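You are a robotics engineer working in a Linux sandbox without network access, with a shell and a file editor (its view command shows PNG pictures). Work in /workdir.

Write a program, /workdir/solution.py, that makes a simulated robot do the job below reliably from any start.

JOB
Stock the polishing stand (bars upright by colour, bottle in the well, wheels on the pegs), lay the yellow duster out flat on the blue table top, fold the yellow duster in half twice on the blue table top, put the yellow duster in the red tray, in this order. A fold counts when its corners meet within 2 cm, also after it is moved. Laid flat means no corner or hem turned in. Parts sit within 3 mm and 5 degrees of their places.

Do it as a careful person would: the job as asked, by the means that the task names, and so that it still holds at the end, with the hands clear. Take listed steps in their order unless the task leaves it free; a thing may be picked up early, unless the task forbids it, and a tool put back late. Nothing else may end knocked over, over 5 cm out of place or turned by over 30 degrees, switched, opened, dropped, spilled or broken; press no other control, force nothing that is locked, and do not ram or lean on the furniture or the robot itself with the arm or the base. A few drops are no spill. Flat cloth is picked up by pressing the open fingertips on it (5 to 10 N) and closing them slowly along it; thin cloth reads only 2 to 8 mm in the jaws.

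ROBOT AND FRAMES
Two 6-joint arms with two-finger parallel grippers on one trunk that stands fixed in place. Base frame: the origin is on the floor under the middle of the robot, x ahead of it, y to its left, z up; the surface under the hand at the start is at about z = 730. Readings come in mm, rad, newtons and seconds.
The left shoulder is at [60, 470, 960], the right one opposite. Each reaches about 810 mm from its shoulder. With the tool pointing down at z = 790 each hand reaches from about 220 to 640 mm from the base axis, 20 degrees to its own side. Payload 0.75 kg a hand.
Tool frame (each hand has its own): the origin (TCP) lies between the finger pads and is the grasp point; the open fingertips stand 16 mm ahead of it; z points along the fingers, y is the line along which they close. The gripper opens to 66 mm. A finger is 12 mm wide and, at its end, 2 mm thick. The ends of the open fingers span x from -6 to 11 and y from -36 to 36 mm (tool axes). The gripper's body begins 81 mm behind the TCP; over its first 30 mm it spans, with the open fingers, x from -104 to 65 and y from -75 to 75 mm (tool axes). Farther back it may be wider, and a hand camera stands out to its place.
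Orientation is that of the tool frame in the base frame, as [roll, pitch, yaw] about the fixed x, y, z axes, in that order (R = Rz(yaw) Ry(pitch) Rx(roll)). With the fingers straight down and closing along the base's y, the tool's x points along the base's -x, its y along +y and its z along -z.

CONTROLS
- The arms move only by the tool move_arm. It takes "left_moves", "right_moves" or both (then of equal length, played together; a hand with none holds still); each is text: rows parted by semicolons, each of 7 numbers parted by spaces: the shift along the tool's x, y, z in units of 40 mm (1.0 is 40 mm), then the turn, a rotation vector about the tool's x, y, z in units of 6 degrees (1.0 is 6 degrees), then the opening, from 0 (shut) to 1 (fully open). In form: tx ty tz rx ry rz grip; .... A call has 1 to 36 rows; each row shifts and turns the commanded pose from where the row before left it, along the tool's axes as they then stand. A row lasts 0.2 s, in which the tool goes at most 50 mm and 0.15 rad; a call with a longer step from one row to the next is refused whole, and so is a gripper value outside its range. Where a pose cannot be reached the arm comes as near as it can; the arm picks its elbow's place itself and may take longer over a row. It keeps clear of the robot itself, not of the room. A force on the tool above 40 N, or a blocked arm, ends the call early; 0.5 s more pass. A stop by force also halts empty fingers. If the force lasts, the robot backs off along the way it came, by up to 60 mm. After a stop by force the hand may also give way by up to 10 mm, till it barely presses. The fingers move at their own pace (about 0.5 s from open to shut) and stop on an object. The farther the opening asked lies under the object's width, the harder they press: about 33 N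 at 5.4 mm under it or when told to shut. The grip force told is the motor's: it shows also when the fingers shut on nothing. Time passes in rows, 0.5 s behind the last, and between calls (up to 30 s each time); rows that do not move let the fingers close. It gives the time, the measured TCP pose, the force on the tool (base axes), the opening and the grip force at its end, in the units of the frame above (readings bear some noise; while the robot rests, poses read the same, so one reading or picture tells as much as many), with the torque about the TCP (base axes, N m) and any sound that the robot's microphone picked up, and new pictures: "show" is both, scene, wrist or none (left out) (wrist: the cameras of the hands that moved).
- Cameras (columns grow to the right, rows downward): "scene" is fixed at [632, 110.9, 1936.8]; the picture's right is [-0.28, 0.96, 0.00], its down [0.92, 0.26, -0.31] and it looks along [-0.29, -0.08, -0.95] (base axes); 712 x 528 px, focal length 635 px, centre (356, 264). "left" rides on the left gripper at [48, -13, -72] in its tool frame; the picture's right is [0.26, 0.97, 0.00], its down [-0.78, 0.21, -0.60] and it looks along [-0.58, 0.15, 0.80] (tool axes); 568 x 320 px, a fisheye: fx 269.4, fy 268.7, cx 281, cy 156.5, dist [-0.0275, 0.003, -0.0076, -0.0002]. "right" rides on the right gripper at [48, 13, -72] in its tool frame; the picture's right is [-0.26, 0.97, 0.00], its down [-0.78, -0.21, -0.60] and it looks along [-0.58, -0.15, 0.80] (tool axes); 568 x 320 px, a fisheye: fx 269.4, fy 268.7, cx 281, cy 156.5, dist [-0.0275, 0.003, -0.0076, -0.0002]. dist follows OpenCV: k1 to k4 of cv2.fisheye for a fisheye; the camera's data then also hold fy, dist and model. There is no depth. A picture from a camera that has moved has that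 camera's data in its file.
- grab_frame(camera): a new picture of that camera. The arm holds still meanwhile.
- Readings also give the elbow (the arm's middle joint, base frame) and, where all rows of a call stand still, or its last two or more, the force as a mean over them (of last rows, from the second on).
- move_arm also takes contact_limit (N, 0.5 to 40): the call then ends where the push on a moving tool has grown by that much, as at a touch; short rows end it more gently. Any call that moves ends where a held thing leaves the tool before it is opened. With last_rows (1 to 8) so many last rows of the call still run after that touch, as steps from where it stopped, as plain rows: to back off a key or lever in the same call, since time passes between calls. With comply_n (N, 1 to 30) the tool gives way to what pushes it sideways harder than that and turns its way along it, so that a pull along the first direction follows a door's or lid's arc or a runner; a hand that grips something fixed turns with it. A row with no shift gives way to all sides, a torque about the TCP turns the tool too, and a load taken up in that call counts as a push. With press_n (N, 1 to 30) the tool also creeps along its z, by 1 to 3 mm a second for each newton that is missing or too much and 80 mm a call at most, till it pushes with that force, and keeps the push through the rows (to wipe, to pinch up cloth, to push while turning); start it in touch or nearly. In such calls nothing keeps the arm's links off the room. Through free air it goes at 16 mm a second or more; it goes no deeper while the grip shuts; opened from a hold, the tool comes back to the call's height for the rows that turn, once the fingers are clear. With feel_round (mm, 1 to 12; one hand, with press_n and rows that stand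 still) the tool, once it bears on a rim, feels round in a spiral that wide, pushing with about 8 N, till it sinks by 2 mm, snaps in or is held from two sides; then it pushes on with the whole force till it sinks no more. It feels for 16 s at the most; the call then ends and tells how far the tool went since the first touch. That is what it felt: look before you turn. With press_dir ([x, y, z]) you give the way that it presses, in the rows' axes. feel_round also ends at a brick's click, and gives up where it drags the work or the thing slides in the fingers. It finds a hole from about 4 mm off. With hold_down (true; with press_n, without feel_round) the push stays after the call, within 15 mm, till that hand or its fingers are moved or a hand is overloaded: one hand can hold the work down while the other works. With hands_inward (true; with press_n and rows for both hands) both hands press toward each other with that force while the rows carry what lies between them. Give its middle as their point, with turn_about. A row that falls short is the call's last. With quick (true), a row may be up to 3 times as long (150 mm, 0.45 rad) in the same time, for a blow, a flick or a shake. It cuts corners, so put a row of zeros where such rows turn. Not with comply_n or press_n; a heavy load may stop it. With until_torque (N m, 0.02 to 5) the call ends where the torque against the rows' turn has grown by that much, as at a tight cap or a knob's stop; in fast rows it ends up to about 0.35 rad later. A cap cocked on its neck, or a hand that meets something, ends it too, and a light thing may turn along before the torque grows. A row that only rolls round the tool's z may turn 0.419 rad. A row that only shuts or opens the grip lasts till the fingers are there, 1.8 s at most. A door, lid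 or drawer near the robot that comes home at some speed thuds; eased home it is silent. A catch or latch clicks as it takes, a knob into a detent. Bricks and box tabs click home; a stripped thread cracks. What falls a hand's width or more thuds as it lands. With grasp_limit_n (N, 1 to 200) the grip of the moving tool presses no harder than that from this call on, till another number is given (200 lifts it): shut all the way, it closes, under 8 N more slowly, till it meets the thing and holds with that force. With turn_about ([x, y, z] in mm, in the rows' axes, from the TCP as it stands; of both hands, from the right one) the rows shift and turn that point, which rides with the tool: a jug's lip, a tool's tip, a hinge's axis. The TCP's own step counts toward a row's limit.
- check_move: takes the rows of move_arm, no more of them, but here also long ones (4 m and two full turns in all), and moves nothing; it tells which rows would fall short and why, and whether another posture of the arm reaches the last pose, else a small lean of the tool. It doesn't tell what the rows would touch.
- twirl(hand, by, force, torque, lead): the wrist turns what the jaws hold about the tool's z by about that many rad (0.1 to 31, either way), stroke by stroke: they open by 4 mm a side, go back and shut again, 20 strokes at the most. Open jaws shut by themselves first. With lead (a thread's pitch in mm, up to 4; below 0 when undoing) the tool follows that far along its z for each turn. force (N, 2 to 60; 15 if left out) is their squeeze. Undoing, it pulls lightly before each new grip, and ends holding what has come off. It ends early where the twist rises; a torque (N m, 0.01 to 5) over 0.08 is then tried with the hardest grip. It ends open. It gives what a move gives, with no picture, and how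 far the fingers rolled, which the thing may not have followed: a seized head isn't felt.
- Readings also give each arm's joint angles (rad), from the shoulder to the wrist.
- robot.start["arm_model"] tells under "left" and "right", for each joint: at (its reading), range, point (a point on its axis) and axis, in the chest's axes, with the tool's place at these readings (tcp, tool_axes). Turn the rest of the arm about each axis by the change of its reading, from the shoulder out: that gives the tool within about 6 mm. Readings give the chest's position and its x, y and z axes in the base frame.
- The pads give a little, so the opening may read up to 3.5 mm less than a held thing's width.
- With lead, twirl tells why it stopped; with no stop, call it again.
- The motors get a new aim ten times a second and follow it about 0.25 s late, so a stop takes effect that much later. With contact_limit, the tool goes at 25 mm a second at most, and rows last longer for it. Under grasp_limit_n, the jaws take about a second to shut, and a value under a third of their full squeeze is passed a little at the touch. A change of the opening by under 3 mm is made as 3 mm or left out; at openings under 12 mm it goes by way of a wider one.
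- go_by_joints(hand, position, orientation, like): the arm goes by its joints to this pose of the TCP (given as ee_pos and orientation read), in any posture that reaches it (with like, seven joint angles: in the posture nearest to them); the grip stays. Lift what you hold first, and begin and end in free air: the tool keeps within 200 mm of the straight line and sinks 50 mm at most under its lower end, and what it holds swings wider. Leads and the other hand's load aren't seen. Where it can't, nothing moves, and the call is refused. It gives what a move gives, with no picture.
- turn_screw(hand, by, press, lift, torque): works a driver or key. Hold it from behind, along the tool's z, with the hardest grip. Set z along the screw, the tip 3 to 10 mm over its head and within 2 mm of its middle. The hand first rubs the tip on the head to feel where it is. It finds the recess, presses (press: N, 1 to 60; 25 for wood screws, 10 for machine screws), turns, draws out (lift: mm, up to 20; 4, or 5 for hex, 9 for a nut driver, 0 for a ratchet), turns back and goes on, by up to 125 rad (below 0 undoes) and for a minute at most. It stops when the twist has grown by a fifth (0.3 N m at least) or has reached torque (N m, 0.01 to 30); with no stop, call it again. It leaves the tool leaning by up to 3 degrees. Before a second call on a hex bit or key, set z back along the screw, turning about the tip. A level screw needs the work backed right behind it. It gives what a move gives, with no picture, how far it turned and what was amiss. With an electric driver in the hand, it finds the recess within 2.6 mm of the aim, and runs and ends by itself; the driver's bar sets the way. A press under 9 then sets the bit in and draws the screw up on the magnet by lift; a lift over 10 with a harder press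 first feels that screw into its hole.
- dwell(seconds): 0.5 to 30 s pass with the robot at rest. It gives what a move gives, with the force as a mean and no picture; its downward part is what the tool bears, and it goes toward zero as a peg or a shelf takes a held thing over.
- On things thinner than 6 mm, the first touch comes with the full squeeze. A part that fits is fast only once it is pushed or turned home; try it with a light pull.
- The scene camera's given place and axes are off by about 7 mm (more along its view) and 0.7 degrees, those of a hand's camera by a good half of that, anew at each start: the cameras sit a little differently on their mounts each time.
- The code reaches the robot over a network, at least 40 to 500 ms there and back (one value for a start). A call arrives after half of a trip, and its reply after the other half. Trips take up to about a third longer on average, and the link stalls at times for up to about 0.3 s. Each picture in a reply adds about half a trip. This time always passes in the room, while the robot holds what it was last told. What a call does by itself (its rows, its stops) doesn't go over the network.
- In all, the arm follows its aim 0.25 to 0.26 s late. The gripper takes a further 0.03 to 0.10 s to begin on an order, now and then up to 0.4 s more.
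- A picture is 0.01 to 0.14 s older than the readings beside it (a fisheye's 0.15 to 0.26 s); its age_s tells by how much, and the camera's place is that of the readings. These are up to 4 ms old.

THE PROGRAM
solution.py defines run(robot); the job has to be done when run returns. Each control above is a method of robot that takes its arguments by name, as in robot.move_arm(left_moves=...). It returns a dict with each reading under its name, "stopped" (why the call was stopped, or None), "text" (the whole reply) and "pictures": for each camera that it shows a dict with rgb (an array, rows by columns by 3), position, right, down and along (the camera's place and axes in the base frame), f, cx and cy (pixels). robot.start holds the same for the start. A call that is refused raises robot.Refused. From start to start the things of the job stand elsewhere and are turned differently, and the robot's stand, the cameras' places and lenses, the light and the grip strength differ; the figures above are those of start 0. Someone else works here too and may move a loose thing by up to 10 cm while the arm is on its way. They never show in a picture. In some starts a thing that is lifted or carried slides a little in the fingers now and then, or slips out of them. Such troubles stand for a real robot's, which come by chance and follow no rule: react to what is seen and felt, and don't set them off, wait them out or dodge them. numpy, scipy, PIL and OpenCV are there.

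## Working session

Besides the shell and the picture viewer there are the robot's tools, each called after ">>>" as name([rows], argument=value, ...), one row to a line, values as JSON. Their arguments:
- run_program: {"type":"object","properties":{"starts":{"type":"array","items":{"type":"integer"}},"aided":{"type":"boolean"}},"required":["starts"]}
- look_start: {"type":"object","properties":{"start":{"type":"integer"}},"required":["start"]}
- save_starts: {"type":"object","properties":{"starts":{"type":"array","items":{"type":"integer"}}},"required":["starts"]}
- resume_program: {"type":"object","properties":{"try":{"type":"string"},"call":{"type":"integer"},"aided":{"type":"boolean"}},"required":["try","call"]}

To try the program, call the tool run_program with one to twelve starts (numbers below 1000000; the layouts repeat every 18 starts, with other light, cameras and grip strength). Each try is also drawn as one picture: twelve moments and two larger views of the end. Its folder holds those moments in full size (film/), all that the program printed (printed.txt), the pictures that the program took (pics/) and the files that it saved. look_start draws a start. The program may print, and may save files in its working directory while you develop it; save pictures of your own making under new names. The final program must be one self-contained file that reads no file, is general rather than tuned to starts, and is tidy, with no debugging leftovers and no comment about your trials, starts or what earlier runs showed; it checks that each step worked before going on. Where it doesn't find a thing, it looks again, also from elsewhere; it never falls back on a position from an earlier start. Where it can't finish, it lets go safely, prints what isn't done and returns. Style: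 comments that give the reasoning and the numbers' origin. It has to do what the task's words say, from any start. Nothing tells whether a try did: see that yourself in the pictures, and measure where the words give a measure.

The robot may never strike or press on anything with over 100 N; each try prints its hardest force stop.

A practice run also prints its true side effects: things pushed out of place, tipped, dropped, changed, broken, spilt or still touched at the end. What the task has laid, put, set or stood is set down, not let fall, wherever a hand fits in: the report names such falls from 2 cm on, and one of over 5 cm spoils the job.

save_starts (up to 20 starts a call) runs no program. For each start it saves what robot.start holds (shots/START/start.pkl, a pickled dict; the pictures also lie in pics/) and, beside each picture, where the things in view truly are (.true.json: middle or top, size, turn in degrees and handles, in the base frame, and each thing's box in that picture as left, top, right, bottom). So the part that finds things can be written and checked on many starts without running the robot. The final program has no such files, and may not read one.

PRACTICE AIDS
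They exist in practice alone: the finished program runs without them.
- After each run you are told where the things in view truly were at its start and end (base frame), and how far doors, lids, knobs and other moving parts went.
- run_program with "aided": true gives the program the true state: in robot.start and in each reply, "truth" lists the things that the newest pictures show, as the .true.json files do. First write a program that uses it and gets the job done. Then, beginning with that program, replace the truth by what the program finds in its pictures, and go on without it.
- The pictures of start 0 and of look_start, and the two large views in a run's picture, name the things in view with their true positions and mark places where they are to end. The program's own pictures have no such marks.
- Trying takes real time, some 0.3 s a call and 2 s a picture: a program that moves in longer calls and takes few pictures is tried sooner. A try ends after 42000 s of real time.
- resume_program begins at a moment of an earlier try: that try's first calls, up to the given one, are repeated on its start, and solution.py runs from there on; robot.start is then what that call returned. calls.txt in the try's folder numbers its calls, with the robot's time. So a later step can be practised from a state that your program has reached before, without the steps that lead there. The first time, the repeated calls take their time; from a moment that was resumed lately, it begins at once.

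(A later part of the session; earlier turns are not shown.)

```bash
cd /workdir && cat sim/r2.py; grep -n "def t2" -A22 dev/folds_old*.py | cut -d- -f3- | head -40
```

```text
"""scoop on the model"""
from r1 import *
import os
def packet(k):
    r,P=strip(k,'163_start121/ck230.pkl'); f='st/pk%d.pkl'%k
    if not os.path.exists(f):
        with contextlib.redirect_stdout(io.StringIO()): r.w.fold_second(r.w.duster())
        r.park(); r.s.row({},0.4); pickle.dump(r.s.save(),open(f,'wb'))
    r.s.load(pickle.load(open(f,'rb'))); r.s.row({},0.1); return r,P
def ends(r):
    X=r.s.X(); F=r.F; return [round(np.mean(X[(F[:,1]>140)&(sd*F[:,0]>20),1])-np.mean(X[(F[:,1]<-140)&(sd*F[:,0]>20),1])) for sd in (-1,1)]
def section(r,y0):
    X=r.s.X(); F=r.F; im=np.full((130,260,3),255,np.uint8); pr=lambda P:np.c_[(P[:,1]-y0)*2+190,125-P[:,2]*2].astype(np.int32)
    for sd,col in ((-1,(200,0,0)),(1,(0,0,200))):
        i=np.flatnonzero(np.abs(F[:,0]-sd*73)<2); i=i[np.argsort(F[i,1])]; cv2.polylines(im,[pr(X[i])],False,col,1,cv2.LINE_AA); cv2.circle(im,tuple(pr(X[i])[6].tolist()),3,col,-1)
    p,R,w=r.s.hand('left')
    for side in (1,-1): cv2.polylines(im,[pr(p+np.array([(3,side*w/2,-24),(3,side*w/2,16),(3,side*(w/2+2),16),(3,side*(w/2+20),-24)])@R.T)],False,(0,0,0),1)
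    return im
if __name__=='__main__':
    film=[]
    for k in eval(sys.argv[1]):
        r,P=packet(k); w=r.w; y0=r.s.X()[:,1].max(); r.every=1; log=[]
        def snap(): r.film.append(section(r,y0)); log.append(ends(r))
        r.snap=snap; snap()
        try:
            with contextlib.redirect_stdout(io.StringIO()): w.into_tray(w.duster())
        except Lost: print('lost')
        print(P,log[0],log[8:22:2],log[-1],time.time()-T0); film+=[r.film[i] for i in (0,8,11,13,15,17)]
    show(film,6,1,out='/workdir/v/%s.png'%sys.argv[2])
dev/folds_old.py:74:def t2(w, cloth, span=52., stop=38., back=45., thick=4., top=70., tag='t2'):
    arm, (middle, ahead, size) = w.left, cloth.frame()
    edge, out = cloth.end(left_of(ahead), size[0], middle, 60)
    w.straddle(arm, cloth.nearest(edge), -out, span, END_OUT, thick); cloth_truth(w, "pinched!")
    way, start = w.tray.R[:2, 1], tips(arm)[:2]
    end, heading = w.tray.p[:2] + stop * way, heading_of(arm.pose) + angle_of(way) - angle_of(out)
    w.carry(arm, [at(start + 5 * out, 50), at(end - 130 * way, top), at(end - 50 * way, top - 10), at(end - 10 * way, 35), at(end, 20)], heading, 12)
    cloth_truth(w, "laid")
    w.press(arm, PRESS, 10); pin = tips(arm) - np.r_[arm.width / 2 * way, 0]; level = arm.pose.R; cloth_truth(w, "down!")
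    widths = np.linspace(13, back, 8)
    w.stroke(arm, [w.pinning(pin, level, way, width, thick) for width in widths], widths, PRESS); cloth_truth(w, "opened!")
    w.go(arm, hovering(arm.pose, FLIGHT), speed=15)
    return rel(w, tag)
def dab(w, cloth, back=8., force=10., places=((-37, 50), (0, 25), (37, 50)), tag='dab'):
    arm, (middle, ahead, size) = w.left, cloth.frame()
    edge, out = cloth.end(left_of(ahead), size[0], middle, 60)
    for aside, span in places:
        pose = w.pinch_pose(arm, edge - back * out + aside * left_of(out), out, span=span)
        w.fly(arm, hovering(pose, 45), opening=span); w.go(arm, hovering(pose, 20), speed=15); w.press(arm, force, 14)
        note('dab', tips(arm) - (0, 0, 730)); w.go(arm, hovering(pose, 45), speed=15)
    return rel(w, tag)
```

```bash
cd /workdir && cat sim/rig.py sim/r1.py; sed -n 1,115p sim/cl.py
```

```text
"""the program's own motions on the model"""
from cl import *
from dry import *
import lib,dry
Z=np.array([0,0,730.])
def cloth_truth(*a): pass
lib.cloth_truth=cloth_truth
def outline(X,tri):
    im=np.zeros((1000,900),np.uint8)
    for t in tri: cv2.fillConvexPoly(im,np.rint((X[t,:2]+(0,300))*8).astype(np.int32),1,shift=3)
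    P=gaussian_filter1d(max(cv2.findContours(im,cv2.RETR_EXTERNAL,cv2.CHAIN_APPROX_NONE)[0],key=len)[:,0]-(0,300.),2.0,axis=0,mode='wrap')
    if cross(P,np.roll(P,-1,0)).sum()<0: P=P[::-1]
    c=Cloth.__new__(Cloth); a=np.r_[0,np.cumsum(norm(P-np.roll(P,-1,0)))]
    c.outline=np.array([np.interp(np.arange(0,a[-1],STEP),a[:-1],x) for x in P.T]).T; c.area=cross(P,np.roll(P,-1,0)).sum()/2
    c.middle=mask_pixels(im).mean(0)-(0,300); c.free=np.ones(len(c.outline),bool); return c
def draw(s,X=None,az=35,el=28,scale=1.5,centre=None,size=(420,300),hands=True):
    X=s.X() if X is None else X; c=(X.min(0)+X.max(0))/2 if centre is None else centre; e=np.array([np.cos(az*DEG)*np.cos(el*DEG),np.sin(az*DEG)*np.cos(el*DEG),np.sin(el*DEG)]); r=unit(np.cross(UP,e)); u=np.cross(e,r)
    pr=lambda P:np.c_[(P-c)@r*scale+size[0]/2,-(P-c)@u*scale+size[1]/2,(P-c)@e]; V=pr(X); im=np.full((size[1],size[0],3),(120,140,170),np.uint8); zb=np.full(im.shape[:2],-1e9); L=unit(np.array([.3,-.4,.85]))
    for t in s.tri:
        A=V[t]; x0,y0=np.floor(A[:,:2].min(0)).astype(int).clip(0); x1,y1=np.minimum(np.ceil(A[:,:2].max(0)).astype(int)+1,size); M=np.c_[A[:,:2],np.ones(3)]
        if x1<=x0 or y1<=y0 or abs(np.linalg.det(M))<1: continue
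        yy,xx=np.mgrid[y0:y1,x0:x1]; b=np.dstack([xx,yy,np.ones_like(xx)])@np.linalg.inv(M); z=b@A[:,2]; m=(b.min(2)>=-1e-6)&(z>zb[y0:y1,x0:x1])
        n=unit(np.cross(X[t[1]]-X[t[0]],X[t[2]]-X[t[0]])); col=np.array((250,215,60) if n@e>0 else (250,150,70))*(0.62+0.38*(n@L)*np.sign(n@e))
        zb[y0:y1,x0:x1][m]=z[m]; im[y0:y1,x0:x1][m]=(col*np.where(b.min(2)[m]<0.025,0.8,1)[:,None]).astype(np.uint8)
    for k,i in enumerate([0,N*(N-1),N*N-1,N-1]): q=tuple(V[i,:2].astype(int).tolist()); cv2.circle(im,q,2,(255,0,255),-1); cv2.putText(im,str(k),(q[0]+3,q[1]),0,.35,(120,0,120),1)
    for n in s.aim if hands else ():
        p,R,w=s.hand(n)
        for side in (1,-1): cv2.polylines(im,[pr(p+np.array([(-9,side*w/2,-24),(-1.4,side*w/2,16),(8.2,side*w/2,16),(14,side*w/2,-24)])@R.T)[:,:2].astype(np.int32)],False,(0,0,0),1)
    return im
class Rig:
    def __init__(r,ck='109_start54/ck236.pkl',**k):
        w=r.w=restore('/workdir/runs/'+ck); s=r.s=Sim(tray=w.tray.p[:2],**k); r.held={}; r.film=[]; r.every=0; r.count=0; r.view={}
        w.play=r.play; w.hold_still=r.still; w.press=r.press; w.fly=r.fly; w.park=r.park; w.duster=lambda h=0: outline(s.X(),s.tri); w.look=lambda *a:None; w.rig=r
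    def flat(r,turn=0,yaw=0.,shift=(0,0),seed=0,noise=0.):
        s=r.s; s.setX(s.x0*1000@rot_z(turn*np.pi/2+yaw).T+(*(r.w.bed+shift),1.3)); s.rest=np.random.default_rng(seed).normal(0,noise*DEG,len(s.rest)); s.th[:]=0; r.park(); s.row({},0.3)
    def crease(r,corner,kind,angle):
        """a set that makes a corner stand up"""
        s=r.s; ij=np.array(np.divmod(s.H[:,:2],N)).transpose(1,2,0); d=np.abs(ij-[(0,0),(N-1,0),(N-1,N-1),(0,N-1)][corner]); k=d.sum(2)
        if corner%2: s.rest[(k==kind).all(1)]=angle*DEG
        else: s.rest[(d.max(2)==kind).all(1)]=0.8*angle*DEG; s.rest[(d[...,0]==d[...,1]).all(1)&(d.max((1,2))<=kind)]=0*angle*DEG
    def snap(r,**k): r.film.append(draw(r.s,**{**r.view,**k}))
    def park(r,*arms):
        for a in arms or r.w.arms: r.s.put(a.name,np.array([0,1000. if a.name=='left' else -1000,500]),DOWN,66); a.width=a.opening=66; r.s.pins.pop(a.name,None); r.held.pop(a.name,None)
    def fly(r,arm,goal,opening=None,**k):
        arm.width=arm.opening=arm.opening if opening is None else opening; r.s.put(arm.name,goal.p-Z,goal.R,arm.width); arm.read_q=arm.solve(goal)-arm.offset
    def press(r,arm,force,way):
        s,n,P=r.s,arm.name,arm.pose; w=s.hand(n)[2]; U=s.under(n,P.p-Z,P.R,w); tipz=[(P.p-Z+P.R@(x,side*(w/2+1),16))[2] for side in (1,-1) for x in (-1.4,8.2)]
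        if n in r.held: U=[(side,o,[h for h in hits if h[0]<z+1]) for (side,o,hits),z in zip(U,tipz)]
        gaps=np.array([z-(1+1.5*len(h) if h else 0) for z,(_,_,h) in zip(tipz,U)]); P=P.raised(-gaps.min()); gaps-=gaps.min()
        items=[(t,b,P.R.T@(o+(0,0,1.2+1.9*i)-P.p+Z)-(0,side*w/2,0),side) for k,(side,o,hits) in enumerate(U) if gaps[k//2*2:k//2*2+2].min()<1.6 for i,(_,t,b) in enumerate(hits) if r.all_layers or i==len(hits)-1]
        for k in (0,2):
            if not U[k][2] and not U[k+1][2]: s.ext[n]=U[k][0]
        s.row({n:(P.p-Z,P.R,s.aim[n][2]*1000)},0.15); s.fix(n,items); s.row({},0.1); arm.read_q=arm.solve(P)-arm.offset; r.held.pop(n,None)
    all_layers=True
    def still(r,openings,rows=1,**o): r.play({a:[a.pose]*rows for a in openings},{a:np.resize(v,rows) for a,v in openings.items()},pressing=True)
    def play(r,paths,openings=None,pressing=False,**o):
        s=r.s; count=max(map(len,paths.values())); s.lag=not pressing and not openings and all(a.name in r.held for a in paths)
        for a in paths:
            if not pressing and a.name not in r.held: s.pins.pop(a.name,None)
        for i in range(count):
            goals={}; shut=[]
            for a,path in paths.items():
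                P=path[min(i,len(path)-1)]; ws=np.atleast_1d((openings or {}).get(a,a.opening)); wd=ws[min(i,len(ws)-1)]; n=a.name
                if wd>0 and n in r.held: r.held.pop(n); s.pins.pop(n,None)
                if wd==0 and a.opening>0: shut.append(a)
                a.opening=wd; a.width=wd if n not in r.held else a.width; goals[n]=(P.p-Z,P.R,8. if a in shut else r.held.get(n,wd)); a.read_q=a.solve(P)-a.offset
            idle=not s.pins and np.abs(s.v).max()<30*s.P['dt'] and all(g[0][2]-25>s.X()[:,2].max() and s.hand(n)[0][2]-25>s.X()[:,2].max() for n,g in goals.items())
            if idle:
                for n,g in goals.items(): s.put(n,*g)
                continue
            s.kick=0
            for a in paths:
                if pressing and i<2 and a.name in s.pins and a.name not in r.held and goals[a.name][2]<s.hand(a.name)[2]:
                    p,R,wd=s.hand(a.name); L=(s.X()-p)@R; s.kick=s.kick+25*((np.abs(L[:,0]-3.4)<26)&(np.abs(L[:,1])<wd/2-10))
            s.row(goals); s.kick=0
            for a in shut:
                k=s.clamp(a.name); a.width=1+1.3*k if k else 0; r.held[a.name]=2.5*k+0.5; s.aim[a.name][2]=r.held[a.name]/1000
            r.count+=1
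            if r.every and r.count%r.every==0: r.snap()
        if s.lag: s.row({},0.5); s.lag=False
    def report(r,tag=''):
        r.park(); r.s.row({},0.4); c=r.w.duster(); m,ahead,size=c.frame(); C=r.s.corners(); local=np.c_[(C[:,:2]-m)@np.array([ahead,left_of(ahead)]).T,C[:,2]]
        g=[(round(norm(C[i]-C[j])),round(norm((C[i]-C[j])[:2]))) for i in range(4) for j in range(i) if norm(C[i]-C[j])<120]
        print('=',tag,np.round(local).astype(int).tolist(),'top',round(r.s.X()[:,2].max()),'GAP',g if len(g)<3 else np.max(g,0),np.round(size),'t %.0f'%(time.time()-T0),flush=True); return c
T0=time.time()
"""plan R on the model"""
from rig import *
import io,contextlib,pickle,json
lib.peek=lambda *a:None; lib.cloth_in=lambda c,h:c; Cloth.view=property(lambda c:c)
def strip(k,ck='163_start109/ck249.pkl'):
    g=np.random.default_rng(k); mu=round(g.uniform(.55,.9),2); P=dict(c=[13,14,15,16,17,18][k//2%6],yld=85,mut=mu,muc=mu,b=0.,thick=2.2); r=Rig(ck,**P); w,s=r.w,r.s; w.settle=lambda *a:0; r.park()
    F=s.x0*1000@rot_z(k%2*np.pi/2).T; x0=max(322,w.tray.p[0]-100)-13; rim=w.tray.p[1]-105; oh=g.uniform(21,27); t=146-F[:,1]   # t from the left end
    z=np.interp(t,(0,oh+6,oh+75),(27,27,0)); y=rim+oh-t+np.interp(t,(oh+6,oh+75),(0,5.5)); u=np.abs(F[:,0])
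    X=np.c_[x0+u,y,z+1.4+np.where(u<1,1.5,3.0*(F[:,0]>0))]; 
    s.th[:]=0
    for a in np.linspace(0,3.0,8):
        s.setX(np.c_[np.where(F[:,0]>0,-u*np.cos(a),u),F[:,1],np.where(F[:,0]>0,u*np.sin(a),0)]); s.bend()
    s.setX(X); s.bend(); s.rest+=g.normal(0,8*DEG,len(s.rest)); s.P['air']=20; s.row({},0.5); s.P['air']=.5; r.F=F
    return r,P
def state(r):
    r.park(); r.s.row({},0.4); X=r.s.X(); F=r.F; at_=lambda a,b:X[norm(F[:,:2]-(a,b)).argmin()]; C=r.s.corners()
    return dict(gap=round(norm(C[:,None]-C).max()),M=np.round(at_(0,146)-at_(0,-146)).astype(int).tolist(),L4=np.round(at_(-146,146)-at_(-146,-146)).astype(int).tolist(),L3=np.round(at_(146,146)-at_(-146,-146)).astype(int).tolist())
if __name__=='__main__':
    film=[]
    for k in eval(sys.argv[1]):
        r,P=strip(k); w=r.w; r.every=7; r.view=dict(az=20,el=30,scale=1.2,centre=np.array([390,100,50]))
        try: w.fold_second(w.duster())
        except Lost: print('lost')
        print(P,state(r),time.time()-T0); r.snap(); film+=r.film[1::1][:7]+r.film[-1:]
    show(film,8,0.48,out='/workdir/v/%s.png'%sys.argv[2])
"""my own rough model of the duster (numpy, guessed parameters) and two floating hands; mm, vertex mass 1"""
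import os; os.environ['OMP_NUM_THREADS']=os.environ['OPENBLAS_NUM_THREADS']='1'
import sys; sys.path.insert(0,'/workdir/dev')
import numpy as np, time, cv2, scipy.sparse as sp
from scipy.spatial.transform import Rotation
N=13; NV=N*N; G=9810.
def cr(u,v): return u[:,[1,2,0]]*v[:,[2,0,1]]-u[:,[2,0,1]]*v[:,[1,2,0]]
def dot(u,v): return np.einsum('ij,ij->i',u,v)
FV=np.array([(x,side*out,16-up) for side in (1,-1) for up in (0,75) for x in (-1.4-0.19*up,8.2+0.15*up) for out in (0,2+0.45*up)]); FS=np.repeat([1,-1],8)
FQ=[(0,1,3,2),(0,2,6,4),(1,3,7,5),(0,1,5,4),(2,3,7,6)]
FT=np.array([t for a,b,c,d in FQ for t in ((a,b,c),(a,c,d))]); FE=np.array([(0,1),(1,3),(3,2),(2,0),(0,4),(1,5),(2,6),(3,7)])
DEF=dict(dt=0.0008,mut=0.4,muc=0.5,muf=1.0,c=22.,yld=45.,tray=(400,425),ks=0.25,kd=0.25,kc=1.,air=0.5,b=0.,thick=2.5)
class Sim:
    def __init__(s,**k):
        P=s.P={**DEF,**k}; h=292/(N-1); g=(np.arange(N)-6)*h; s.x0=np.array([(x,y,0) for x in g for y in g])/1000
        s.tri=np.array([t for i in range(N-1) for j in range(N-1) for a in [i*N+j] for t in ((a,a+N,a+N+1),(a,a+N+1,a+1))]); E={}
        for t in s.tri:
            for i in range(3): E[t[i],t[(i+1)%3]]=t[(i+2)%3]
        s.H=np.array([(a,b,c,E[b,a]) for (a,b),c in E.items() if a<b and (b,a) in E]); s.E=np.array(sorted({tuple(sorted(e)) for e in E})); ne=len(s.E)
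        s.D=sp.csr_matrix((np.tile([-1.,1],ne),s.E.ravel(),np.arange(ne+1)*2),(ne,NV)); s.DT=s.D.T.tocsr(); s.L0=np.linalg.norm(s.D@s.x0,axis=1)*1000; s.L=s.L0.copy()
        s.ke=np.where(s.L0>h*1.1,P['kd'],P['ks'])
        L=np.linalg.norm(s.x0[s.H[:,0]]-s.x0[s.H[:,1]],axis=1)*1000; s.k=P['c']**3*G/h**2*L*L/(h*h)*2*P['dt']**2; s.rest=np.zeros(len(L)); s.th=np.zeros(len(L)); s.idx=(s.H.T[:,:,None]*3+np.arange(3)).ravel()
        tx,ty=P['tray']; rim=np.array([(tx+a*102.5,ty+b*102.5,z) for z in (-5,24) for a,b in ((1,1),(-1,1),(-1,-1),(1,-1))]); o=NV+32
        s.x=np.vstack([s.x0*1000,np.zeros((32,3)),rim]); s.v=np.zeros_like(s.x)      # v: mm per step
        s.AT=np.vstack([s.tri,*[FT+NV+8*i for i in range(4)],[(o+a,o+b,o+c) for i in range(4) for j in [(i+1)%4] for a,b,c in ((i,j,j+4),(i,j+4,i+4))]])
        s.AE=np.vstack([s.E,*[FE+NV+8*i for i in range(4)],[(o+4+i,o+4+(i+1)%4) for i in range(4)]]); V=np.arange(len(s.x))
        s.okVT=~(V[:,None,None]==s.AT).any(2)&((V[:,None]<NV)|(s.AT[:,0]<NV))
        s.okEE=~(s.E[:,None,:,None]==s.AE[None,:,None,:]).any((2,3))&(np.arange(ne)[:,None]<np.arange(len(s.AE)))
        s.aim={}; s.ext={}; s.kick=0; s.pins={}; s.ids=np.zeros(0,int); s.n=s.T=np.zeros((0,3)); s.xb=None; s.count=0; s.TT=np.zeros((NV,2)); s.fb=0
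        for n,y in (('left',1),('right',-1)): s.put(n,np.array([0,1000.*y,500]),np.eye(3),66)
    def X(s): return s.x[:NV].copy()
    def setX(s,X): s.x[:NV]=X; s.v[:]=0; s.xb=None; s.L=np.linalg.norm(s.D@X,axis=1)
    def bend(s):
        a,b,c,d=(s.x[s.H[:,i]] for i in range(4)); e=b-a; ca=c-a; da=d-a; n1=cr(e,ca); n2=cr(da,e); l2=dot(e,e); l=np.sqrt(l2)
        th=np.arctan2(dot(cr(n2,n1),e)/l,dot(n1,n2)); dth=(th-s.th+np.pi)%(2*np.pi)-np.pi; s.th=th=s.th+dth
        y=np.radians(s.P['yld']); s.rest=np.clip(s.rest,np.minimum(th,3.1)-y,np.maximum(th,-3.1)+y)
        T=-s.k*(th-s.rest+s.P['b']*th+dth*1.5+6*(th-th.clip(-3.04,3.04)))
        g1=n1*(T*l/np.maximum(dot(n1,n1),5e4))[:,None]; g2=n2*(T*l/np.maximum(dot(n2,n2),5e4))[:,None]; gb=-(dot(ca,e)/l2)[:,None]*g1-(dot(da,e)/l2)[:,None]*g2
        s.fb=np.bincount(s.idx,np.concatenate([-g1-g2-gb,gb,g1,g2]).ravel(),3*NV).reshape(-1,3)-s.v[:NV]*s.P['air']*s.P['dt']; s.fb[:,2]-=G*s.P['dt']**2*(1-s.kick)
    def broad(s):
        x=s.x.astype(np.float32); s.xb=s.x.copy(); m=7; T=x[s.AT]; lo,hi=T.min(1)-m,T.max(1)+m; ok=s.okVT.copy()
        for k in range(3): ok&=(x[:,None,k]>lo[:,k])&(x[:,None,k]<hi[:,k])
        s.vt=np.nonzero(ok); T=x[s.AE]; lo,hi=T.min(1)-m/2,T.max(1)+m/2; ok=s.okEE.copy(); ne=len(s.E)
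        for k in range(3): ok&=(hi[:ne,None,k]>lo[:,k])&(lo[:ne,None,k]<hi[:,k])
        i,j=np.nonzero(ok); a=x[s.E[i,0]]; u=x[s.E[i,1]]-a; c=x[s.AE[j,0]]; w=x[s.AE[j,1]]-c; r=a-c; A,B,C,D,E=dot(u,u),dot(u,w),dot(w,w),dot(u,r),dot(w,r)
        p=((B*E-C*D)/(A*C-B*B+1)).clip(0,1); q=((B*p+E)/C).clip(0,1); p=((B*q-D)/A).clip(0,1); d=r+p[:,None]*u-q[:,None]*w; k=dot(d,d)<m*m; s.ee=i[k],j[k]
    def narrow(s):
        x=s.x
        if s.xb is None or np.abs(x-s.xb).max()>3.5: s.broad()
        i,j=s.vt; t=s.AT[j]; a=x[t[:,0]]; u=x[t[:,1]]-a; w=x[t[:,2]]-a; r=x[i]-a; A,B,C,D,E=dot(u,u),dot(u,w),dot(w,w),dot(u,r),dot(w,r); det=A*C-B*B+1e-6
        p=(C*D-B*E)/det; q=(A*E-B*D)/det; k=np.flatnonzero((p>-.02)&(q>-.02)&(p+q<1.02)); p,q=p[k],q[k]
        I1=np.c_[i[k],t[k]]; W1=np.c_[np.ones(len(k)),p+q-1,-p,-q]; n1=cr(u[k],w[k]); id1=i[k]*1000+j[k]
        i,j=s.ee; a=x[s.E[i,0]]; u=x[s.E[i,1]]-a; c=x[s.AE[j,0]]; w=x[s.AE[j,1]]-c; r=a-c; A,B,C,D,E=dot(u,u),dot(u,w),dot(w,w),dot(u,r),dot(w,r); det=A*C-B*B+1e-6
        p=(B*E-C*D)/det; q=(A*E-B*D)/det; k=np.flatnonzero((p>0)&(p<1)&(q>0)&(q<1)&(det>0.06*A*C)); p,q=p[k],q[k]
        I=np.vstack([I1,np.c_[s.E[i[k]],s.AE[j[k]]]]); W=np.vstack([W1,np.c_[1-p,p,q-1,-q]]); n=np.vstack([n1,cr(u[k],w[k])]); ids=np.r_[id1,1000000+i[k]*1000+j[k]]
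        n/=np.sqrt(dot(n,n))[:,None]+1e-9; gap=dot(n,np.einsum('ij,ijk->ik',W,x[I])); sign=np.sign(gap); T=np.zeros_like(n)
        if len(s.ids):
            at=np.searchsorted(s.ids,ids).clip(0,len(s.ids)-1); old=s.ids[at]==ids; sign[old]=np.sign(dot(s.n[at[old]],n[old])); T[old]=s.T[at[old]]
        gap*=sign; k=(gap<5)&(gap>-2.5); I,W=I[k],W[k]; s.n=(n*sign[:,None])[k]; s.ids=ids[k]; s.T=T[k]; rigid=(I>=NV).any(1)
        s.W=sp.csr_matrix((W.ravel(),I.ravel(),np.arange(len(I)+1)*4),(len(I),len(x))); s.WT=s.W.T
        s.thick=np.where(rigid,1.0,s.P['thick']); s.mu=np.where((I>=NV+32).any(1),s.P['mut'],np.where(rigid,s.P['muf'],s.P['muc']))
        aW=np.abs(W)*(I<NV); load=np.bincount(I.ravel(),(aW*aW.sum(1)[:,None]).ravel(),len(x)); s.kk=np.minimum(0.2,0.9/(load[I].max(1,initial=0)+1e-6))[:,None]
    def step(s):
        P=s.P; x,v=s.x,s.v; s.count+=1
        if s.xb is None or s.count>=s.next: s.narrow(); s.next=s.count+int(np.clip(1.2/(np.abs(v).max()+1e-6),3,24))
        if s.count%3==0: s.bend()
        e=s.D@x[:NV]; L=np.sqrt(dot(e,e)); dl=L-s.L0; f=s.fb-s.DT@(e*((s.ke*np.maximum(dl,dl*P['kc'])+0.08*(L-s.L))/L)[:,None]); s.L=L
        if len(s.ids):
            u=s.W@v; un=dot(u,s.n); pen=s.thick-dot(s.W@x,s.n); Nf=np.maximum(0,pen-0.5*un)*(pen>0); ut=u-un[:,None]*s.n; T=s.T+ut
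            T*=np.minimum(1,s.mu*Nf/(np.sqrt(dot(T,T))+1e-12))[:,None]; f+=(s.WT@(s.kk*(Nf[:,None]*s.n-1.5*T+0.5*s.T)))[:NV]; s.T=T
        pen=1.25-x[:NV,2]; Nf=np.maximum(0,pen-0.7*v[:NV,2])*(pen>0); T=s.TT+v[:NV,:2]; T*=np.minimum(1,P['mut']*Nf/(np.hypot(T[:,0],T[:,1])+1e-12))[:,None]; f[:,2]+=0.25*Nf; f[:,:2]-=0.15*(1.7*T-0.7*s.TT); s.TT=T
        v[:NV]+=f
        for n,(vs,W,Wi,A) in s.pins.items():
            h=s.sl(n); v[vs]+=(Wi@(0.25*(A@x[h]-W@x[vs])+0.6*(A@v[h]-W@v[vs]))).clip(-1.5,1.5)
        x+=v
    def sl(s,n): o=NV+16*(n=='right'); return slice(o,o+16)
    def fix(s,n,items):
        if not items: s.pins.pop(n,None); return
        vs=np.unique([s.tri[t] for t,*_ in items]); W=np.zeros((len(items),len(vs))); A=np.zeros((len(items),16))
        for i,(t,b,loc,side) in enumerate(items):
            W[i,np.searchsorted(vs,s.tri[t])]=b
            for k,sd in enumerate((1,-1)): A[i,8*k:8*k+8]=np.r_[loc,1]@np.linalg.pinv(np.c_[FV[8*k:8*k+8],np.ones(8)])*(0.5 if side==0 else side==sd)
        s.pins[n]=vs,W,W.T@np.linalg.inv(W@W.T+0.05*np.eye(len(W))),A
    def cast(s,o,u):
        """(distance, triangle, weights) of the layers on a line"""
        T=s.X()[s.tri]; A=np.stack([T[:,1]-T[:,0],T[:,2]-T[:,0],np.tile(-u,(len(T),1))],2); ok=np.abs(np.linalg.det(A))>1; A[~ok]=np.eye(3)
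        r=np.linalg.solve(A,(o-T[:,0])[...,None])[...,0]; hit=ok&(r[:,0]>=0)&(r[:,1]>=0)&(r[:,:2].sum(1)<1)
        return sorted([(r[t,2],t,(1-r[t,0]-r[t,1],r[t,0],r[t,1])) for t in np.flatnonzero(hit)],key=lambda h:h[0])
    def under(s,n,p,R,w):
        out=[]
        for side in (1,-1):
            for x in (-1.4,8.2):
                o=p+R@(x,side*(w/2+1),16); o[2]=0; out.append((side,o,s.cast(o,np.array([0,0,1.]))))
        return out
    def clamp(s,n):
        p,R,w=s.hand(n); items=[]; layers=0; s.ext.pop(n,0)
        for x,z in ((-1.4,14),(8.2,14),(3.4,6),(3.4,-2),(11,-12)):
            hits=[h for h in s.cast(p+R@(x,0,z),R[:,1]) if abs(h[0])<w/2+3]; layers=max(layers,len(hits))
            items+=[(t,b,(x,(i-(len(hits)-1)/2)*2.4,z),0) for i,(_,t,b) in enumerate(hits)]
        s.fix(n,items); return layers
    def hand(s,n): a=s.aim[n]; return a[0]*1000,a[1],a[2]*1000
    def verts(s,p,R,w,n=None): return (FV+np.outer(FS*w/2,(0,1,0))+np.outer(2.5*(FS==s.ext.get(n,0)),(0,0,1)))@R.T+p
    def put(s,n,p,R,w): s.aim[n]=[p/1000,R.copy(),w/1000]; s.x[s.sl(n)]=s.verts(p,R,w); s.v[s.sl(n)]=0; s.xb=None
    def row(s,goals,T=0.2):
        m=max(1,round(T/0.04)); k=int(T/m/s.P['dt']); was={n:s.verts(*s.hand(n),n) for n in s.aim}
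        for n,(p,R,w) in goals.items(): s.aim[n]=[p/1000,R.copy(),w/1000]
        for j in range(m):
            for n in s.aim: s.v[s.sl(n)]=(was[n]+(j+1)/m*(s.verts(*s.hand(n),n)-was[n])-s.x[s.sl(n)])/k*(0.27 if s.lag and n in s.pins else 1)
            s.next=0
            for i in range(k): s.step()
        s.v[NV:]=0
    lag=False
    def save(s): return dict(x=s.X(),rest=s.rest.copy(),th=s.th.copy())
    def load(s,S): s.setX(S['x']); s.rest=S['rest'].copy(); s.th=S['th'].copy(); s.pins={}; s.ids=np.zeros(0,int)
    def corners(s): return s.X()[[0,N*(N-1),N*N-1,N-1]]
```

```bash
cd /workdir && for s in 126 128 132 134 138; do echo "# $s"; grep -E '\] = (fold_second|into_tray|_ordered)' runs/164_start$s/out.txt | cut -c1-190; done; grep -n "def report" -A16 dev/exp.py dev/debug.py | cut -c1-260; dev/fq.sh 163 | cut -c1-170 | head -50
```

```text
# 126
[267 632s 1397w] = _ordered [[76, 140, 35], [69, -145, 17], [67, -144, 1], [69, 133, 30]] top 41 GAP [(16, 2), (11, 10)] [148. 296.] short 9 fill 0.997 3 True
[275 658s 1452w] = fold_second [[72, -77, 8], [77, -62, 10], [70, -60, 1], [66, -67, 10]] top 27 GAP [19 17] [148. 149.] short 10 fill 0.979 2 True
[291 690s 1525w] = into_tray [[69, -73, 11], [74, -58, 12], [68, -58, 5], [62, -63, 12]] top 35 GAP [16 16] [147. 141.] short 15 fill 0.975 -4 True
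# 128
[338 764s 1679w] = _ordered [[73, 131, 16], [8, 127, 25], [65, -144, 1], [72, -142, 5]] top 42 GAP [(65, 64), (9, 8)] [147. 291.] short 12 fill 0.973 3 True
[346 788s 1716w] = fold_second [[76, -75, 14], [70, -68, 12], [62, -56, 1], [69, -56, 3]] top 21 GAP [27 24] [151. 155.] short 21 fill 0.985 2 False
[363 813s 1782w] = into_tray [[76, -74, 16], [69, -65, 15], [61, -69, 5], [66, -72, 7]] top 26 GAP [19 15] [154. 150.] short 13 fill 0.988 5 None
# 132
[274 601s 1305w] = _ordered [[64, 137, 25], [54, 138, 23], [67, -148, 1], [65, -151, 14]] top 42 GAP [(10, 10), (13, 4)] [146. 299.] short 3 fill 1.003 0 True
[282 623s 1368w] = fold_second [[65, -77, 7], [60, -68, 8], [68, -74, 1], [68, -76, 4]] top 25 GAP [12 11] [147. 148.] short 6 fill 0.998 0 True
[294 641s 1398w] = into_tray [[65, -75, 7], [61, -67, 7], [68, -71, 1], [69, -74, 4]] top 24 GAP [12 11] [147. 147.] short 5 fill 0.999 -2 False
[307 660s 1427w] = into_tray [[66, -75, 7], [61, -67, 7], [68, -72, 1], [69, -74, 4]] top 24 GAP [11 11] [147. 147.] short 5 fill 1.000 -2 False
[319 678s 1456w] = into_tray [[65, -76, 7], [60, -67, 7], [69, -72, 1], [69, -74, 4]] top 24 GAP [12 11] [147. 147.] short 5 fill 1.000 -4 False
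[331 696s 1480w] = into_tray [[66, -76, 7], [61, -66, 7], [69, -72, 1], [69, -74, 4]] top 24 GAP [11 11] [147. 147.] short 5 fill 1.000 -4 False
# 134
[323 644s 1238w] = _ordered [[66, -140, 1], [45, 121, 43], [74, 134, 48], [74, -146, 3]] top 53 GAP [(33, 32), (10, 10)] [148. 292.] short 6 fill 0.987 1 True
[331 667s 1299w] = fold_second [[62, -67, 1], [58, -65, 6], [77, -76, 4], [70, -73, 2]] top 25 GAP [22 22] [151. 148.] short 6 fill 0.993 -1 True
[347 691s 1387w] = into_tray [[66, -68, 5], [66, -51, 10], [80, -75, 8], [72, -74, 6]] top 26 GAP [28 28] [152. 148.] short 8 fill 0.996 0 True
# 138
[327 746s 1589w] = _ordered [[83, 136, 39], [77, 131, 35], [74, -147, 1], [74, -137, 3]] top 43 GAP [(9, 8), (10, 10)] [148. 293.] short 6 fill 0.996 2 True
[335 771s 1641w] = fold_second [[80, -76, 11], [75, -67, 11], [76, -71, 1], [78, -68, 1]] top 16 GAP [13 11] [149. 150.] short 4 fill 0.999 3 True
[351 797s 1695w] = into_tray [[84, -74, 18], [82, -54, 13], [81, -70, 5], [82, -71, 6]] top 23 GAP [21 20] [147. 149.] short 7 fill 0.996 0 True
dev/debug.py:70:def report(w, tag, cloth, ok=None):
dev/debug.py-71-    t = true(w, 'yellow duster'); m, ahead, size = cloth.frame()
dev/debug.py-72-    words = [np.round(size), 'short %d' % cloth.shortfalls().max(), 'fill %.3f' % (cloth.area / size.prod()), round(angle_of(ahead) / DEG), ok]
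dev/debug.py-73-    if t:
dev/debug.py-74-        t = t[0]; c = np.array(t['own_corners']) - (0, 0, 730)
dev/debug.py-75-        local = np.c_[(c[:, :2] - m) @ np.array([ahead, left_of(ahead)]).T, c[:, 2]]
dev/debug.py-76-        gaps = [(round(norm(c[i] - c[j])), round(norm((c[i] - c[j])[:2]))) for i in range(4) for j in range(i) if norm(c[i] - c[j]) < 120]
dev/debug.py-77-        words = [np.round(local).astype(int).tolist(), 'top', round(t['top_z'] - 730), 'GAP', gaps if len(gaps) < 3 else np.max(gaps, 0)] + words
dev/debug.py-78-    note('=', tag, *words); note('LAYERS', tag, layers(w)); checkpoint(w)
dev/debug.py-79-    if PEEK and tag in ('fold_second', 'into_tray') and size.max() < 190:
dev/debug.py-80-        survey(w, cloth, tag); w.park()
dev/debug.py-81-PEEK = False
## 108
290 = F1 GAP [(6,1),(5,2)] [149 293] s4 .999 1 True oh 24.8 skew 2.6 grip 2.3 depth 18.1 last 0 laid 2.3 [ 1.6 7.8 -5.8]
299 = F2 GAP [20 15] [149 147] s9 .998 0 True 317 = TR GAP [23 21] [147 149] s7 .998 -1 True 330 STOP row 3 (left hand): the held thing left the tool; the comman
351 STOP row 2 (left hand): the held thing left the tool; the comman
## 109
249 = F1 GAP [(10,9),(7,6)] [147 291] s5 .998 1 True oh 24.8 skew -0.7 grip 2.3 depth 18.3 last -6 laid 2.3 [ 2.9 8 -9.3]
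258 = F2 GAP [13 10] [147 147] s6 .999 0 True 275 = TR GAP [15 14] [148 148] s6 .999 3 True 414 = F1 GAP [(11,10),(23,18)] [147 290] s3 .999 0 True oh 26.2 skew 2.0 grip 
423 = F2 GAP [24 22] [148 151] s9 .983 -5 True 440 = TR GAP [29 27] [144 151] s5 .998 1 True 613 = F1 GAP [(15,14),(28,27)] [149 291] s11 .985 2 True oh 25.7 skew 6.9 gri
622 = F2 GAP [25 23] [147 149] s10 .989 -1 True 641 = TR GAP [25 24] [146 153] s12 .986 1 True ## 110
411 = F1 GAP [(23,18),(13,8)] [148 302] s5 .993 2 True oh 23.2 skew 3.4 grip 2.3 depth 16.0 last 16 laid 2.3 [-1.1 7.5 -8 ]
420 = F2 GAP [31 26] [147 148] s7 .995 2 True 437 = TR GAP [34 29] [146 148] s9 .994 -3 True 474 STOP row 4 (right hand): the held thing left the tool; the comma
545 = F1 GAP [(22,20),(74,72)] [155 307] s26 .959 1 False 666 unroll out of reach
686 = F1 GAP [(45,36),(21,19)] [148 289] s19 .964 0 False ## 111
456 STOP row 3 (right hand): the force on the tool passed its limit 
## 112
263 = F1 GAP [(28,28),(17,16)] [149 295] s8 .990 0 True oh 17.5 skew -6.2 grip 2.4 depth 11.0 last 10 laid 2.4 [ 0.4 7.8 -7.4]
272 = F2 GAP [16 16] [149 146] s6 .999 -1 True 289 = TR GAP [28 28] [149 145] s9 .998 1 True 372 = F1 GAP [(36,35),(5,5)] [147 296] s5 1.000 3 True oh 26.9 skew 2.4 grip 
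381 = F2 GAP [40 31] [148 165] s15 .973 1 False 503 = F1 GAP [(9,9),(14,12)] [145 291] s6 .995 -1 True oh 20.8 skew -10.9 grip 1.7 depth 13.6 last 12 laid 1.7 [ 1 9.6 -8 
512 = F2 GAP [34 34] [147 156] s5 .997 0 True 529 = TR GAP [111 111] [148 158] s15 1.019 -11 False 695 = F1 GAP [(6,5),(50,50)] [147 296] s7 1.001 0 True oh 25.1 skew 2.8
704 = F2 GAP [49 43] [146 150] s9 .992 2 True 723 = TR GAP [50 44] [146 150] s9 .993 1 True ## 113
285 = F1 GAP [(13,13),(18,17)] [144 295] s6 .998 1 True oh 24.4 skew 0.0 grip 2.4 depth 16.9 last -6 laid 2.4 [ 2.9 5.8 -7.9]
294 = F2 GAP [15 14] [145 149] s6 .998 1 True 311 = TR GAP [13 12] [147 149] s10 .997 1 True 537 = F1 GAP [(26,23),(17,16)] [146 289] s5 .991 1 True oh 22.1 skew -8.1 gri
546 = F2 GAP [25 17] [150 136] s7 1.006 1 True 563 = TR GAP [23 19] [151 151] s16 .976 -3 True 588 STOP row 4 (left hand): the held thing left the tool; the comman
663 = F1 GAP [(10,10),(19,9)] [144 288] s14 .986 1 True oh 22.8 skew -17.5 grip 1.8 depth 15.2 last -8 laid 1.8 [ -0.8 7 -12 ]
672 = F2 GAP [114 112] [149 149] s9 .998 3 True 689 = TR GAP [102 101] [146 160] s8 1.002 -5 False ## 115
275 unroll out of reach
296 = F1 GAP [(22,8),(14,11)] [148 293] s7 .994 1 True oh 26.8 skew 6.1 grip 11.3 depth 18.7 last 8 laid 3.1 [ 1.2 5.5 -4.9]
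305 = F2 GAP [29 29] [149 152] s7 .998 1 True 322 = TR GAP [21 20] [149 153] s9 .988 -4 True 525 = F1 GAP [(14,8),(19,10)] [148 292] s4 .998 1 True oh 25.2 skew 3.0 grip 
534 = F2 GAP [17 15] [146 147] s6 1.001 1 True 551 = TR GAP [25 22] [147 149] s10 .993 -2 True 668 = F1 GAP [(10,9),(23,23)] [147 292] s5 .994 1 True oh 26.0 skew -1.4 gr
677 = F2 GAP [25 24] [148 140] s10 .994 1 True 694 = TR GAP [33 29] [147 151] s5 .998 -2 True ## 116
346 = F1 GAP [(10,10),(6,6)] [145 294] s5 1.001 3 True oh 28.7 skew -0.9 grip 2.3 depth 23.0 last 28 laid 2.5 [-0 10.5 -5 ]
355 = F2 GAP [18 17] [147 147] s5 .998 3 True 372 = TR GAP [31 31] [148 158] s7 .995 -1 False ## 118
275 = F1 GAP [(36,32),(32,30)] [146 290] s20 .990 1 False 602 = F1 GAP [(34,17),(16,4)] [144 286] s9 .997 0 True oh 23.6 skew 4.6 grip 2.4 depth 17.3 last 6 laid 2.6 [ 1.
611 = F2 GAP [49 43] [148 147] s7 .998 0 True 628 = TR GAP [58 53] [145 145] s9 .997 -4 True ## 120
303 = F1 GAP [(38,38),(15,15)] [148 286] s4 .997 2 True oh 12.5 skew -24.5 grip 2.3 depth 7.7 last -12 laid 2.4 [ 1.3 8 -8.5]
312 = F2 GAP [40 37] [160 149] s31 .979 10 False 315 STOP row 4 (left hand): the force on the tool passed its limit a
449 = F1 GAP [(23,23),(13,12)] [147 290] s7 .989 2 True oh 17.4 skew -6.8 grip 2.5 depth 11.5 last -10 laid 2.8 [ 3.3 8.1 -6.7]
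458 = F2 GAP [22 16] [151 148] s10 .990 4 True 475 = TR GAP [21 17] [151 151] s12 .993 0 True 656 = F1 GAP [(14,12),(18,16)] [146 287] s8 .996 -1 True oh 17.7 skew 0.5 gr
665 = F2 GAP [27 25] [145 149] s11 .996 -1 True 670 STOP row 2 (left hand): the force on the tool passed its limit a
682 = TR GAP [34 31] [148 148] s7 .995 1 True ## 121
230 = F1 GAP [(10,7),(10,9)] [148 296] s5 .990 2 True oh 24.2 skew 0.2 grip 2.4 depth 17.6 last 16 laid 2.4 [ 1.2 8.5 -7.2]
239 = F2 GAP [15 9] [147 149] s7 .997 2 True 258 = TR GAP [29 28] [146 159] s9 .999 3 False 551 STOP row 4 (left hand): the held thing left the tool; the comman
## 123
267 = F1 GAP [(11,8),(13,13)] [149 285] s4 .999 5 True oh 26.5 skew 4.0 grip 2.3 depth 20.5 last -6 laid 2.3 [ 2.7 8.5 -7.1]
276 = F2 GAP [19 17] [149 150] s13 .992 2 True 293 = TR GAP [19 19] [148 146] s5 .995 -2 True 432 unroll out of reach
452 = F1 GAP [(10,10),(6,6)] [148 286] s14 .997 3 True oh 22.4 skew 2.8 grip 2.3 depth 15.9 last -8 laid 2.3 [ 2.3 6.8 -6.6]
461 = F2 GAP [13 10] [149 146] s7 .993 2 True 478 = TR GAP [16 15] [148 148] s4 .998 5 True 691 = F1 GAP [(21,19),(25,13)] [148 286] s13 .994 3 True oh 26.3 skew 10.5 gri
700 = F2 GAP [44 31] [146 142] s22 .996 1 False 
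```

```bash
cd /workdir && cat dev/tv.py dev/crop.py; sed -n 1,69p dev/debug.py | cut -c1-220; grep -n "def \|^class " src/20_vision.py src/45_room.py src/30_world.py
```

```text
"""python3 dev/tv.py cols res x0,x1 half_y run:nums ... : top views centred on the cloth, true corners marked"""
import sys,re,os; sys.path.insert(0,'/workdir/dev')
from off import *
def topview(v,res,hx,hy,h=2,centre=None):
    t=[t for t in v.truth or [] if t['name']=='yellow duster']
    c=np.array(t[0]['own_corners']) if t else None
    m=cloth_in(v).frame()[0] if centre is None else centre
    xs=np.arange(-hx,hx,res)+m[0]; ys=np.arange(-hy,hy,res)+m[1]
    P=np.stack([*np.meshgrid(xs,ys,indexing='ij'),np.full((len(xs),len(ys)),730.+h)],-1)
    px=v.project(P).astype(np.float32)
    im=cv2.remap(v.rgb.astype(np.uint8),px[...,0],px[...,1],cv2.INTER_CUBIC)
    if t and not os.environ.get('NOMARK'):
        for k,p in enumerate(c):
            q=v.lift(v.project(np.array(p)),h); u=(int((q[1]-ys[0])/res),int((q[0]-xs[0])/res))
            cv2.circle(im,u,2,(255,0,255),-1); cv2.putText(im,'%d:%d'%(k,p[2]-730),(u[0]+4,u[1]-3),0,.35,(255,0,255),1)
    return im
if __name__=='__main__':
    ims=[];labels=[]; res=float(sys.argv[2]); hx,hy=map(float,sys.argv[3].split(','))
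    for a in sys.argv[4:]:
        run,nums=a.split(':')
        for d in sorted(glob.glob('/workdir/runs/%s'%run) or glob.glob('/workdir/runs/%s*'%run)):
            have=[int(f.split('/v')[-1][:-4]) for f in glob.glob(d+'/v*.pkl')]
            if nums.startswith('tag='):
                ns=[int(l[1:].split()[0]) for l in open(d+'/out.txt') if re.search(r'\] (= )?(%s)\b'%nums[4:].replace(',','|'),l)]
                ns=sorted(set(max(h for h in have if h<=n) for n in ns))
            else: ns=sorted(have) if nums=='all' else [int(n) for n in nums.split(',')]
            for n in ns:
                v=load(d+'/v%03d.pkl'%n)
                if v.name!='scene': continue
                labels.append(d.split('start')[-1]+' %d'%n); ims.append(topview(v,res,hx,hy))
    show(ims,int(sys.argv[1]),1,labels)
"""python3 dev/crop.py cols scale x0,x1,y0,y1 run:nums"""
import sys; sys.path.insert(0,'/workdir/dev')
from off import *
x0,x1,y0,y1=map(int,sys.argv[3].split(',')); ims=[]; labels=[]
for a in sys.argv[4:]:
    run,nums=a.split(':')
    for n in nums.split(','):
        im=load('/workdir/runs/%s/v%03d.pkl'%(run,int(n))).rgb[y0:y1,x0:x1].astype(float); ims.append(np.ascontiguousarray((im*230/np.percentile(im,99)).clip(0,255).astype(np.uint8))); labels.append(run.split('start')[-1]+' '+n)
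show(ims,int(sys.argv[1]),float(sys.argv[2]),labels)
import pickle, time, traceback
np.set_printoptions(suppress=True, precision=1, linewidth=220)
_OUT = open('out.txt', 'w')
_STATE = {'n': 0, 't': 0, 'log': [], 'w0': time.time()}
def note(*words):
    print('[%d %.0fs %.0fw]' % (_STATE['n'], _STATE['t'], time.time() - _STATE['w0']), *[('%.2f' % w if isinstance(w, float) else w) for w in words], file=_OUT, flush=True)
class Spy:
    def __init__(s, robot): s.r = robot; s.start = robot.start; s.Refused = robot.Refused; s.truth = robot.start.get('truth')
    def __getattr__(s, name):
        def call(**k):
            r = getattr(s.r, name)(**k); _STATE['n'] += 1; _STATE['t'] = r.get('time', _STATE['t'])
            if r.get('truth'): s.truth = r['truth']
            s.last = r
            if r.get('stopped'): note('STOP', r['stopped'][:70])
            ex = [l for l in r['text'].split('\n') if not l.startswith(('time', 'left_', 'right_', 'chest', 'left joints', 'right joints', 'taken', 'stopped', 'stops so far'))]
            if ex: note('TEXT', ' / '.join(ex)[:200])
            return r
        return call
_look = World.look
def _spy_look(self, arm=None):
    v = _look(self, arm)
    d = dict(rgb=v.rgb.astype(np.uint8), lens=v.lens.__dict__, p=v.pose.p, R=v.pose.R, clear=np.packbits(v.clear), ref=v.reference, name=arm.name if arm else 'scene',
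             truth=getattr(self.robot, 'truth', None), hands={a.name: (a.pose.p, a.pose.R, a.width) for a in self.arms}, given={k: self.given[k] + self.errors[k] for k in ('stand', 'table') if k in self.given})
    pickle.dump(d, open('v%03d.pkl' % _STATE['n'], 'wb'))
    v.number = _STATE['n']
    return v
World.look = _spy_look
def save_world(w, f='world.pkl'):
    pickle.dump(dict(errors=w.errors, given={k: (v.p, v.R) if isinstance(v, Pose) else v for k, v in w.given.items()}, refs=w.references), open(f, 'wb'))
class _P(pickle.Pickler):
    def persistent_id(s, o):
        if isinstance(o, Pose): return ('Pose', o.p, o.R)
        if isinstance(o, Part): return ('Part', o.colour, o.pose.p, o.pose.R)
        if isinstance(o, Arm): return ('Arm', o.name)
        if isinstance(o, (View, Matches, Spy)): return ('none',)
        return None
def checkpoint(w, tag=''):
    note('CHECKPOINT', tag)
    d = {k: v for k, v in w.__dict__.items() if k not in ('robot', 'sightings', 'left', 'right', 'arms')}
    _P(open('ck%03d.pkl' % _STATE['n'], 'wb')).dump(dict(w=d, arms={a.name: a.__dict__ for a in w.arms}, n=_STATE['n'], truth=w.robot.truth))
def restore(cls, robot, path):
    w = cls.__new__(cls); w.robot = Spy(robot); w.left = Arm.__new__(Arm); w.right = Arm.__new__(Arm); w.arms = (w.left, w.right); w.sightings = []
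    class U(pickle.Unpickler):
        def persistent_load(s, i): return Pose(i[1], i[2]) if i[0] == 'Pose' else getattr(w, i[1]) if i[0] == 'Arm' else Part(i[1], Pose(i[2], i[3])) if i[0] == 'Part' else None
    d = U(open(path, 'rb')).load(); w.__dict__.update(d['w'])
    for k, v in d['arms'].items(): getattr(w, k).__dict__.update(v)
    for a in w.arms: a.senses = np.where([1, 0, 0, 1, 0, 1], -np.sign(a.shoulder[1]), 1); a.strayed = False
    _STATE['n'] = d['n']
    if not w.robot.truth: w.robot.truth = d['truth']
    return w
def resumed(robot):
    """The checkpoint, of those named in dev/resume.txt, that fits the state in which this run begins."""
    if robot.start['time'] < 0.5: return None
    class U(pickle.Unpickler):
        def persistent_load(s, i): return i
    def miss(path):
        d = U(open(path, 'rb')).load()
        return sum(norm(d['arms'][n]['read_pose'][1] - robot.start[n + '_ee_pos']) for n in ('left', 'right'))
    paths = ['/workdir/runs/' + l.strip() for l in open('/workdir/dev/resume.txt') if l.strip()]
    best = min(paths, key=miss); note('resumed', best, miss(best))
    return best
def true(w, name): return [t for t in (w.robot.truth or []) if t['name'] == name]
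def cloth_truth(w, tag=''):
    if tag in ('tent', 'sheet', 'laid') or tag.endswith('!'): w.look()
    t = true(w, 'yellow duster')
    if not t: note(tag, 'no cloth truth'); return None
    c = np.array(t[0]['own_corners']); c[:, 2] -= 730
    note(tag, 'CLOTH', c.astype(int).tolist(), 'top', t[0]['top_z'] - 730, 'open', t[0].get('lies_open'))
    return c
src/20_vision.py:3:class Lens:
src/20_vision.py:6:    def __init__(self, picture):
src/20_vision.py:11:    def stretch(self, angle):
src/20_vision.py:14:    def pixels(self, X):
src/20_vision.py:21:    def rays(self, pixels):
src/20_vision.py:32:def given_pose(picture):
src/20_vision.py:37:class View:
src/20_vision.py:40:    def __init__(self, picture, pose):
src/20_vision.py:50:    def project(self, points, pose=None):
src/20_vision.py:54:    def lift(self, pixels, height):
src/20_vision.py:59:    def spots(self, height=0.0):
src/20_vision.py:63:    def colours(self, pixels, blur=0.6):
src/20_vision.py:69:    def shows(self, pixels, border=3):
src/20_vision.py:75:    def silhouette(self, points):
src/20_vision.py:82:    def cover(self, points, margin=2):
src/20_vision.py:85:    def table_chroma(self, region):
src/20_vision.py:92:    def painted(self, colour):
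src/20_vision.py:111:def grown(mask, pixels):
src/20_vision.py:117:def blobs(mask, least):
src/20_vision.py:124:def mask_pixels(mask):
src/20_vision.py:134:def edge_line(a, b, across, mix, step=4.0):
src/20_vision.py:141:def edge_box(x0, x1, y0, y1, z, mix, inward, step=4.0):
src/20_vision.py:148:def ring(radius, z, count=32):
src/20_vision.py:153:def edge_ring(centre, radius, mix, inward, count=32):
src/20_vision.py:158:def edge_pixels(view, seen_from, edges):
src/20_vision.py:167:class Matches:
src/20_vision.py:170:    def __init__(self, view, seen_from, edges, reach):
src/20_vision.py:188:    def misses(self, seen_from):
src/20_vision.py:191:    def hits(self, seen_from, within=0.9):
src/20_vision.py:195:def softened(misses, scale):
src/20_vision.py:200:def fit_edges(view, edges, seen_from, spread, reaches=(8, 5, 3, 2)):
src/20_vision.py:215:def edge_score(view, seen_from, edges, blur=2.0):
src/45_room.py:7:def spaced(*ranges):
src/45_room.py:18:def hand_points(width):
src/45_room.py:25:class Columns:
src/45_room.py:28:    def __init__(self, columns):
src/45_room.py:33:    def clearance(self, points):
src/45_room.py:41:class Pilot(Finder):
src/45_room.py:44:    def obstacles(self, but=None):
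src/45_room.py:65:    def fly(self, arm, goal, load=np.zeros((0, 3)), opening=None, but=None):
src/30_world.py:14:def stand_edges():
src/30_world.py:29:def table_edges():
src/30_world.py:37:def fingertip_edges(width):
src/30_world.py:51:def finger_bodies(width):
src/30_world.py:58:def box_points(x0, x1, y0, y1, z0, z1):
src/30_world.py:62:def arm_bodies(arm):
src/30_world.py:70:class World(Mover):
src/30_world.py:83:    def __init__(self, robot):
src/30_world.py:93:    def mount(self, arm, errors=None):
src/30_world.py:98:    def camera_pose(self, arm, read_q, errors):
src/30_world.py:103:    def thing_pose(self, name, errors=None):
src/30_world.py:107:    def stand(self):
src/30_world.py:111:    def table(self):
src/30_world.py:114:    def look(self, arm=None):
src/30_world.py:135:    def over_table(self, points, margin=0.0):
src/30_world.py:141:    def seen_from(self, view, thing, errors=None):
src/30_world.py:148:    def adjust(self, scale=0.6):
src/30_world.py:154:        def residuals(x):
src/30_world.py:167:    def sight_stand(self, view, search):
src/30_world.py:190:    def sight_fingers(self, views):
src/30_world.py:206:    def sight_table(self, view, reach):
src/30_world.py:210:    def park(self, *arms):
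src/30_world.py:228:    def blue_middle(self, view):
src/30_world.py:237:    def find_table_and_stand(self, view):
src/30_world.py:239:        def best_of(edges, trials, blur):
src/30_world.py:264:    def viewpoint(self, arm, target, yaw, lean, lowest=150.0):
src/30_world.py:275:    def calibrate(self):
```

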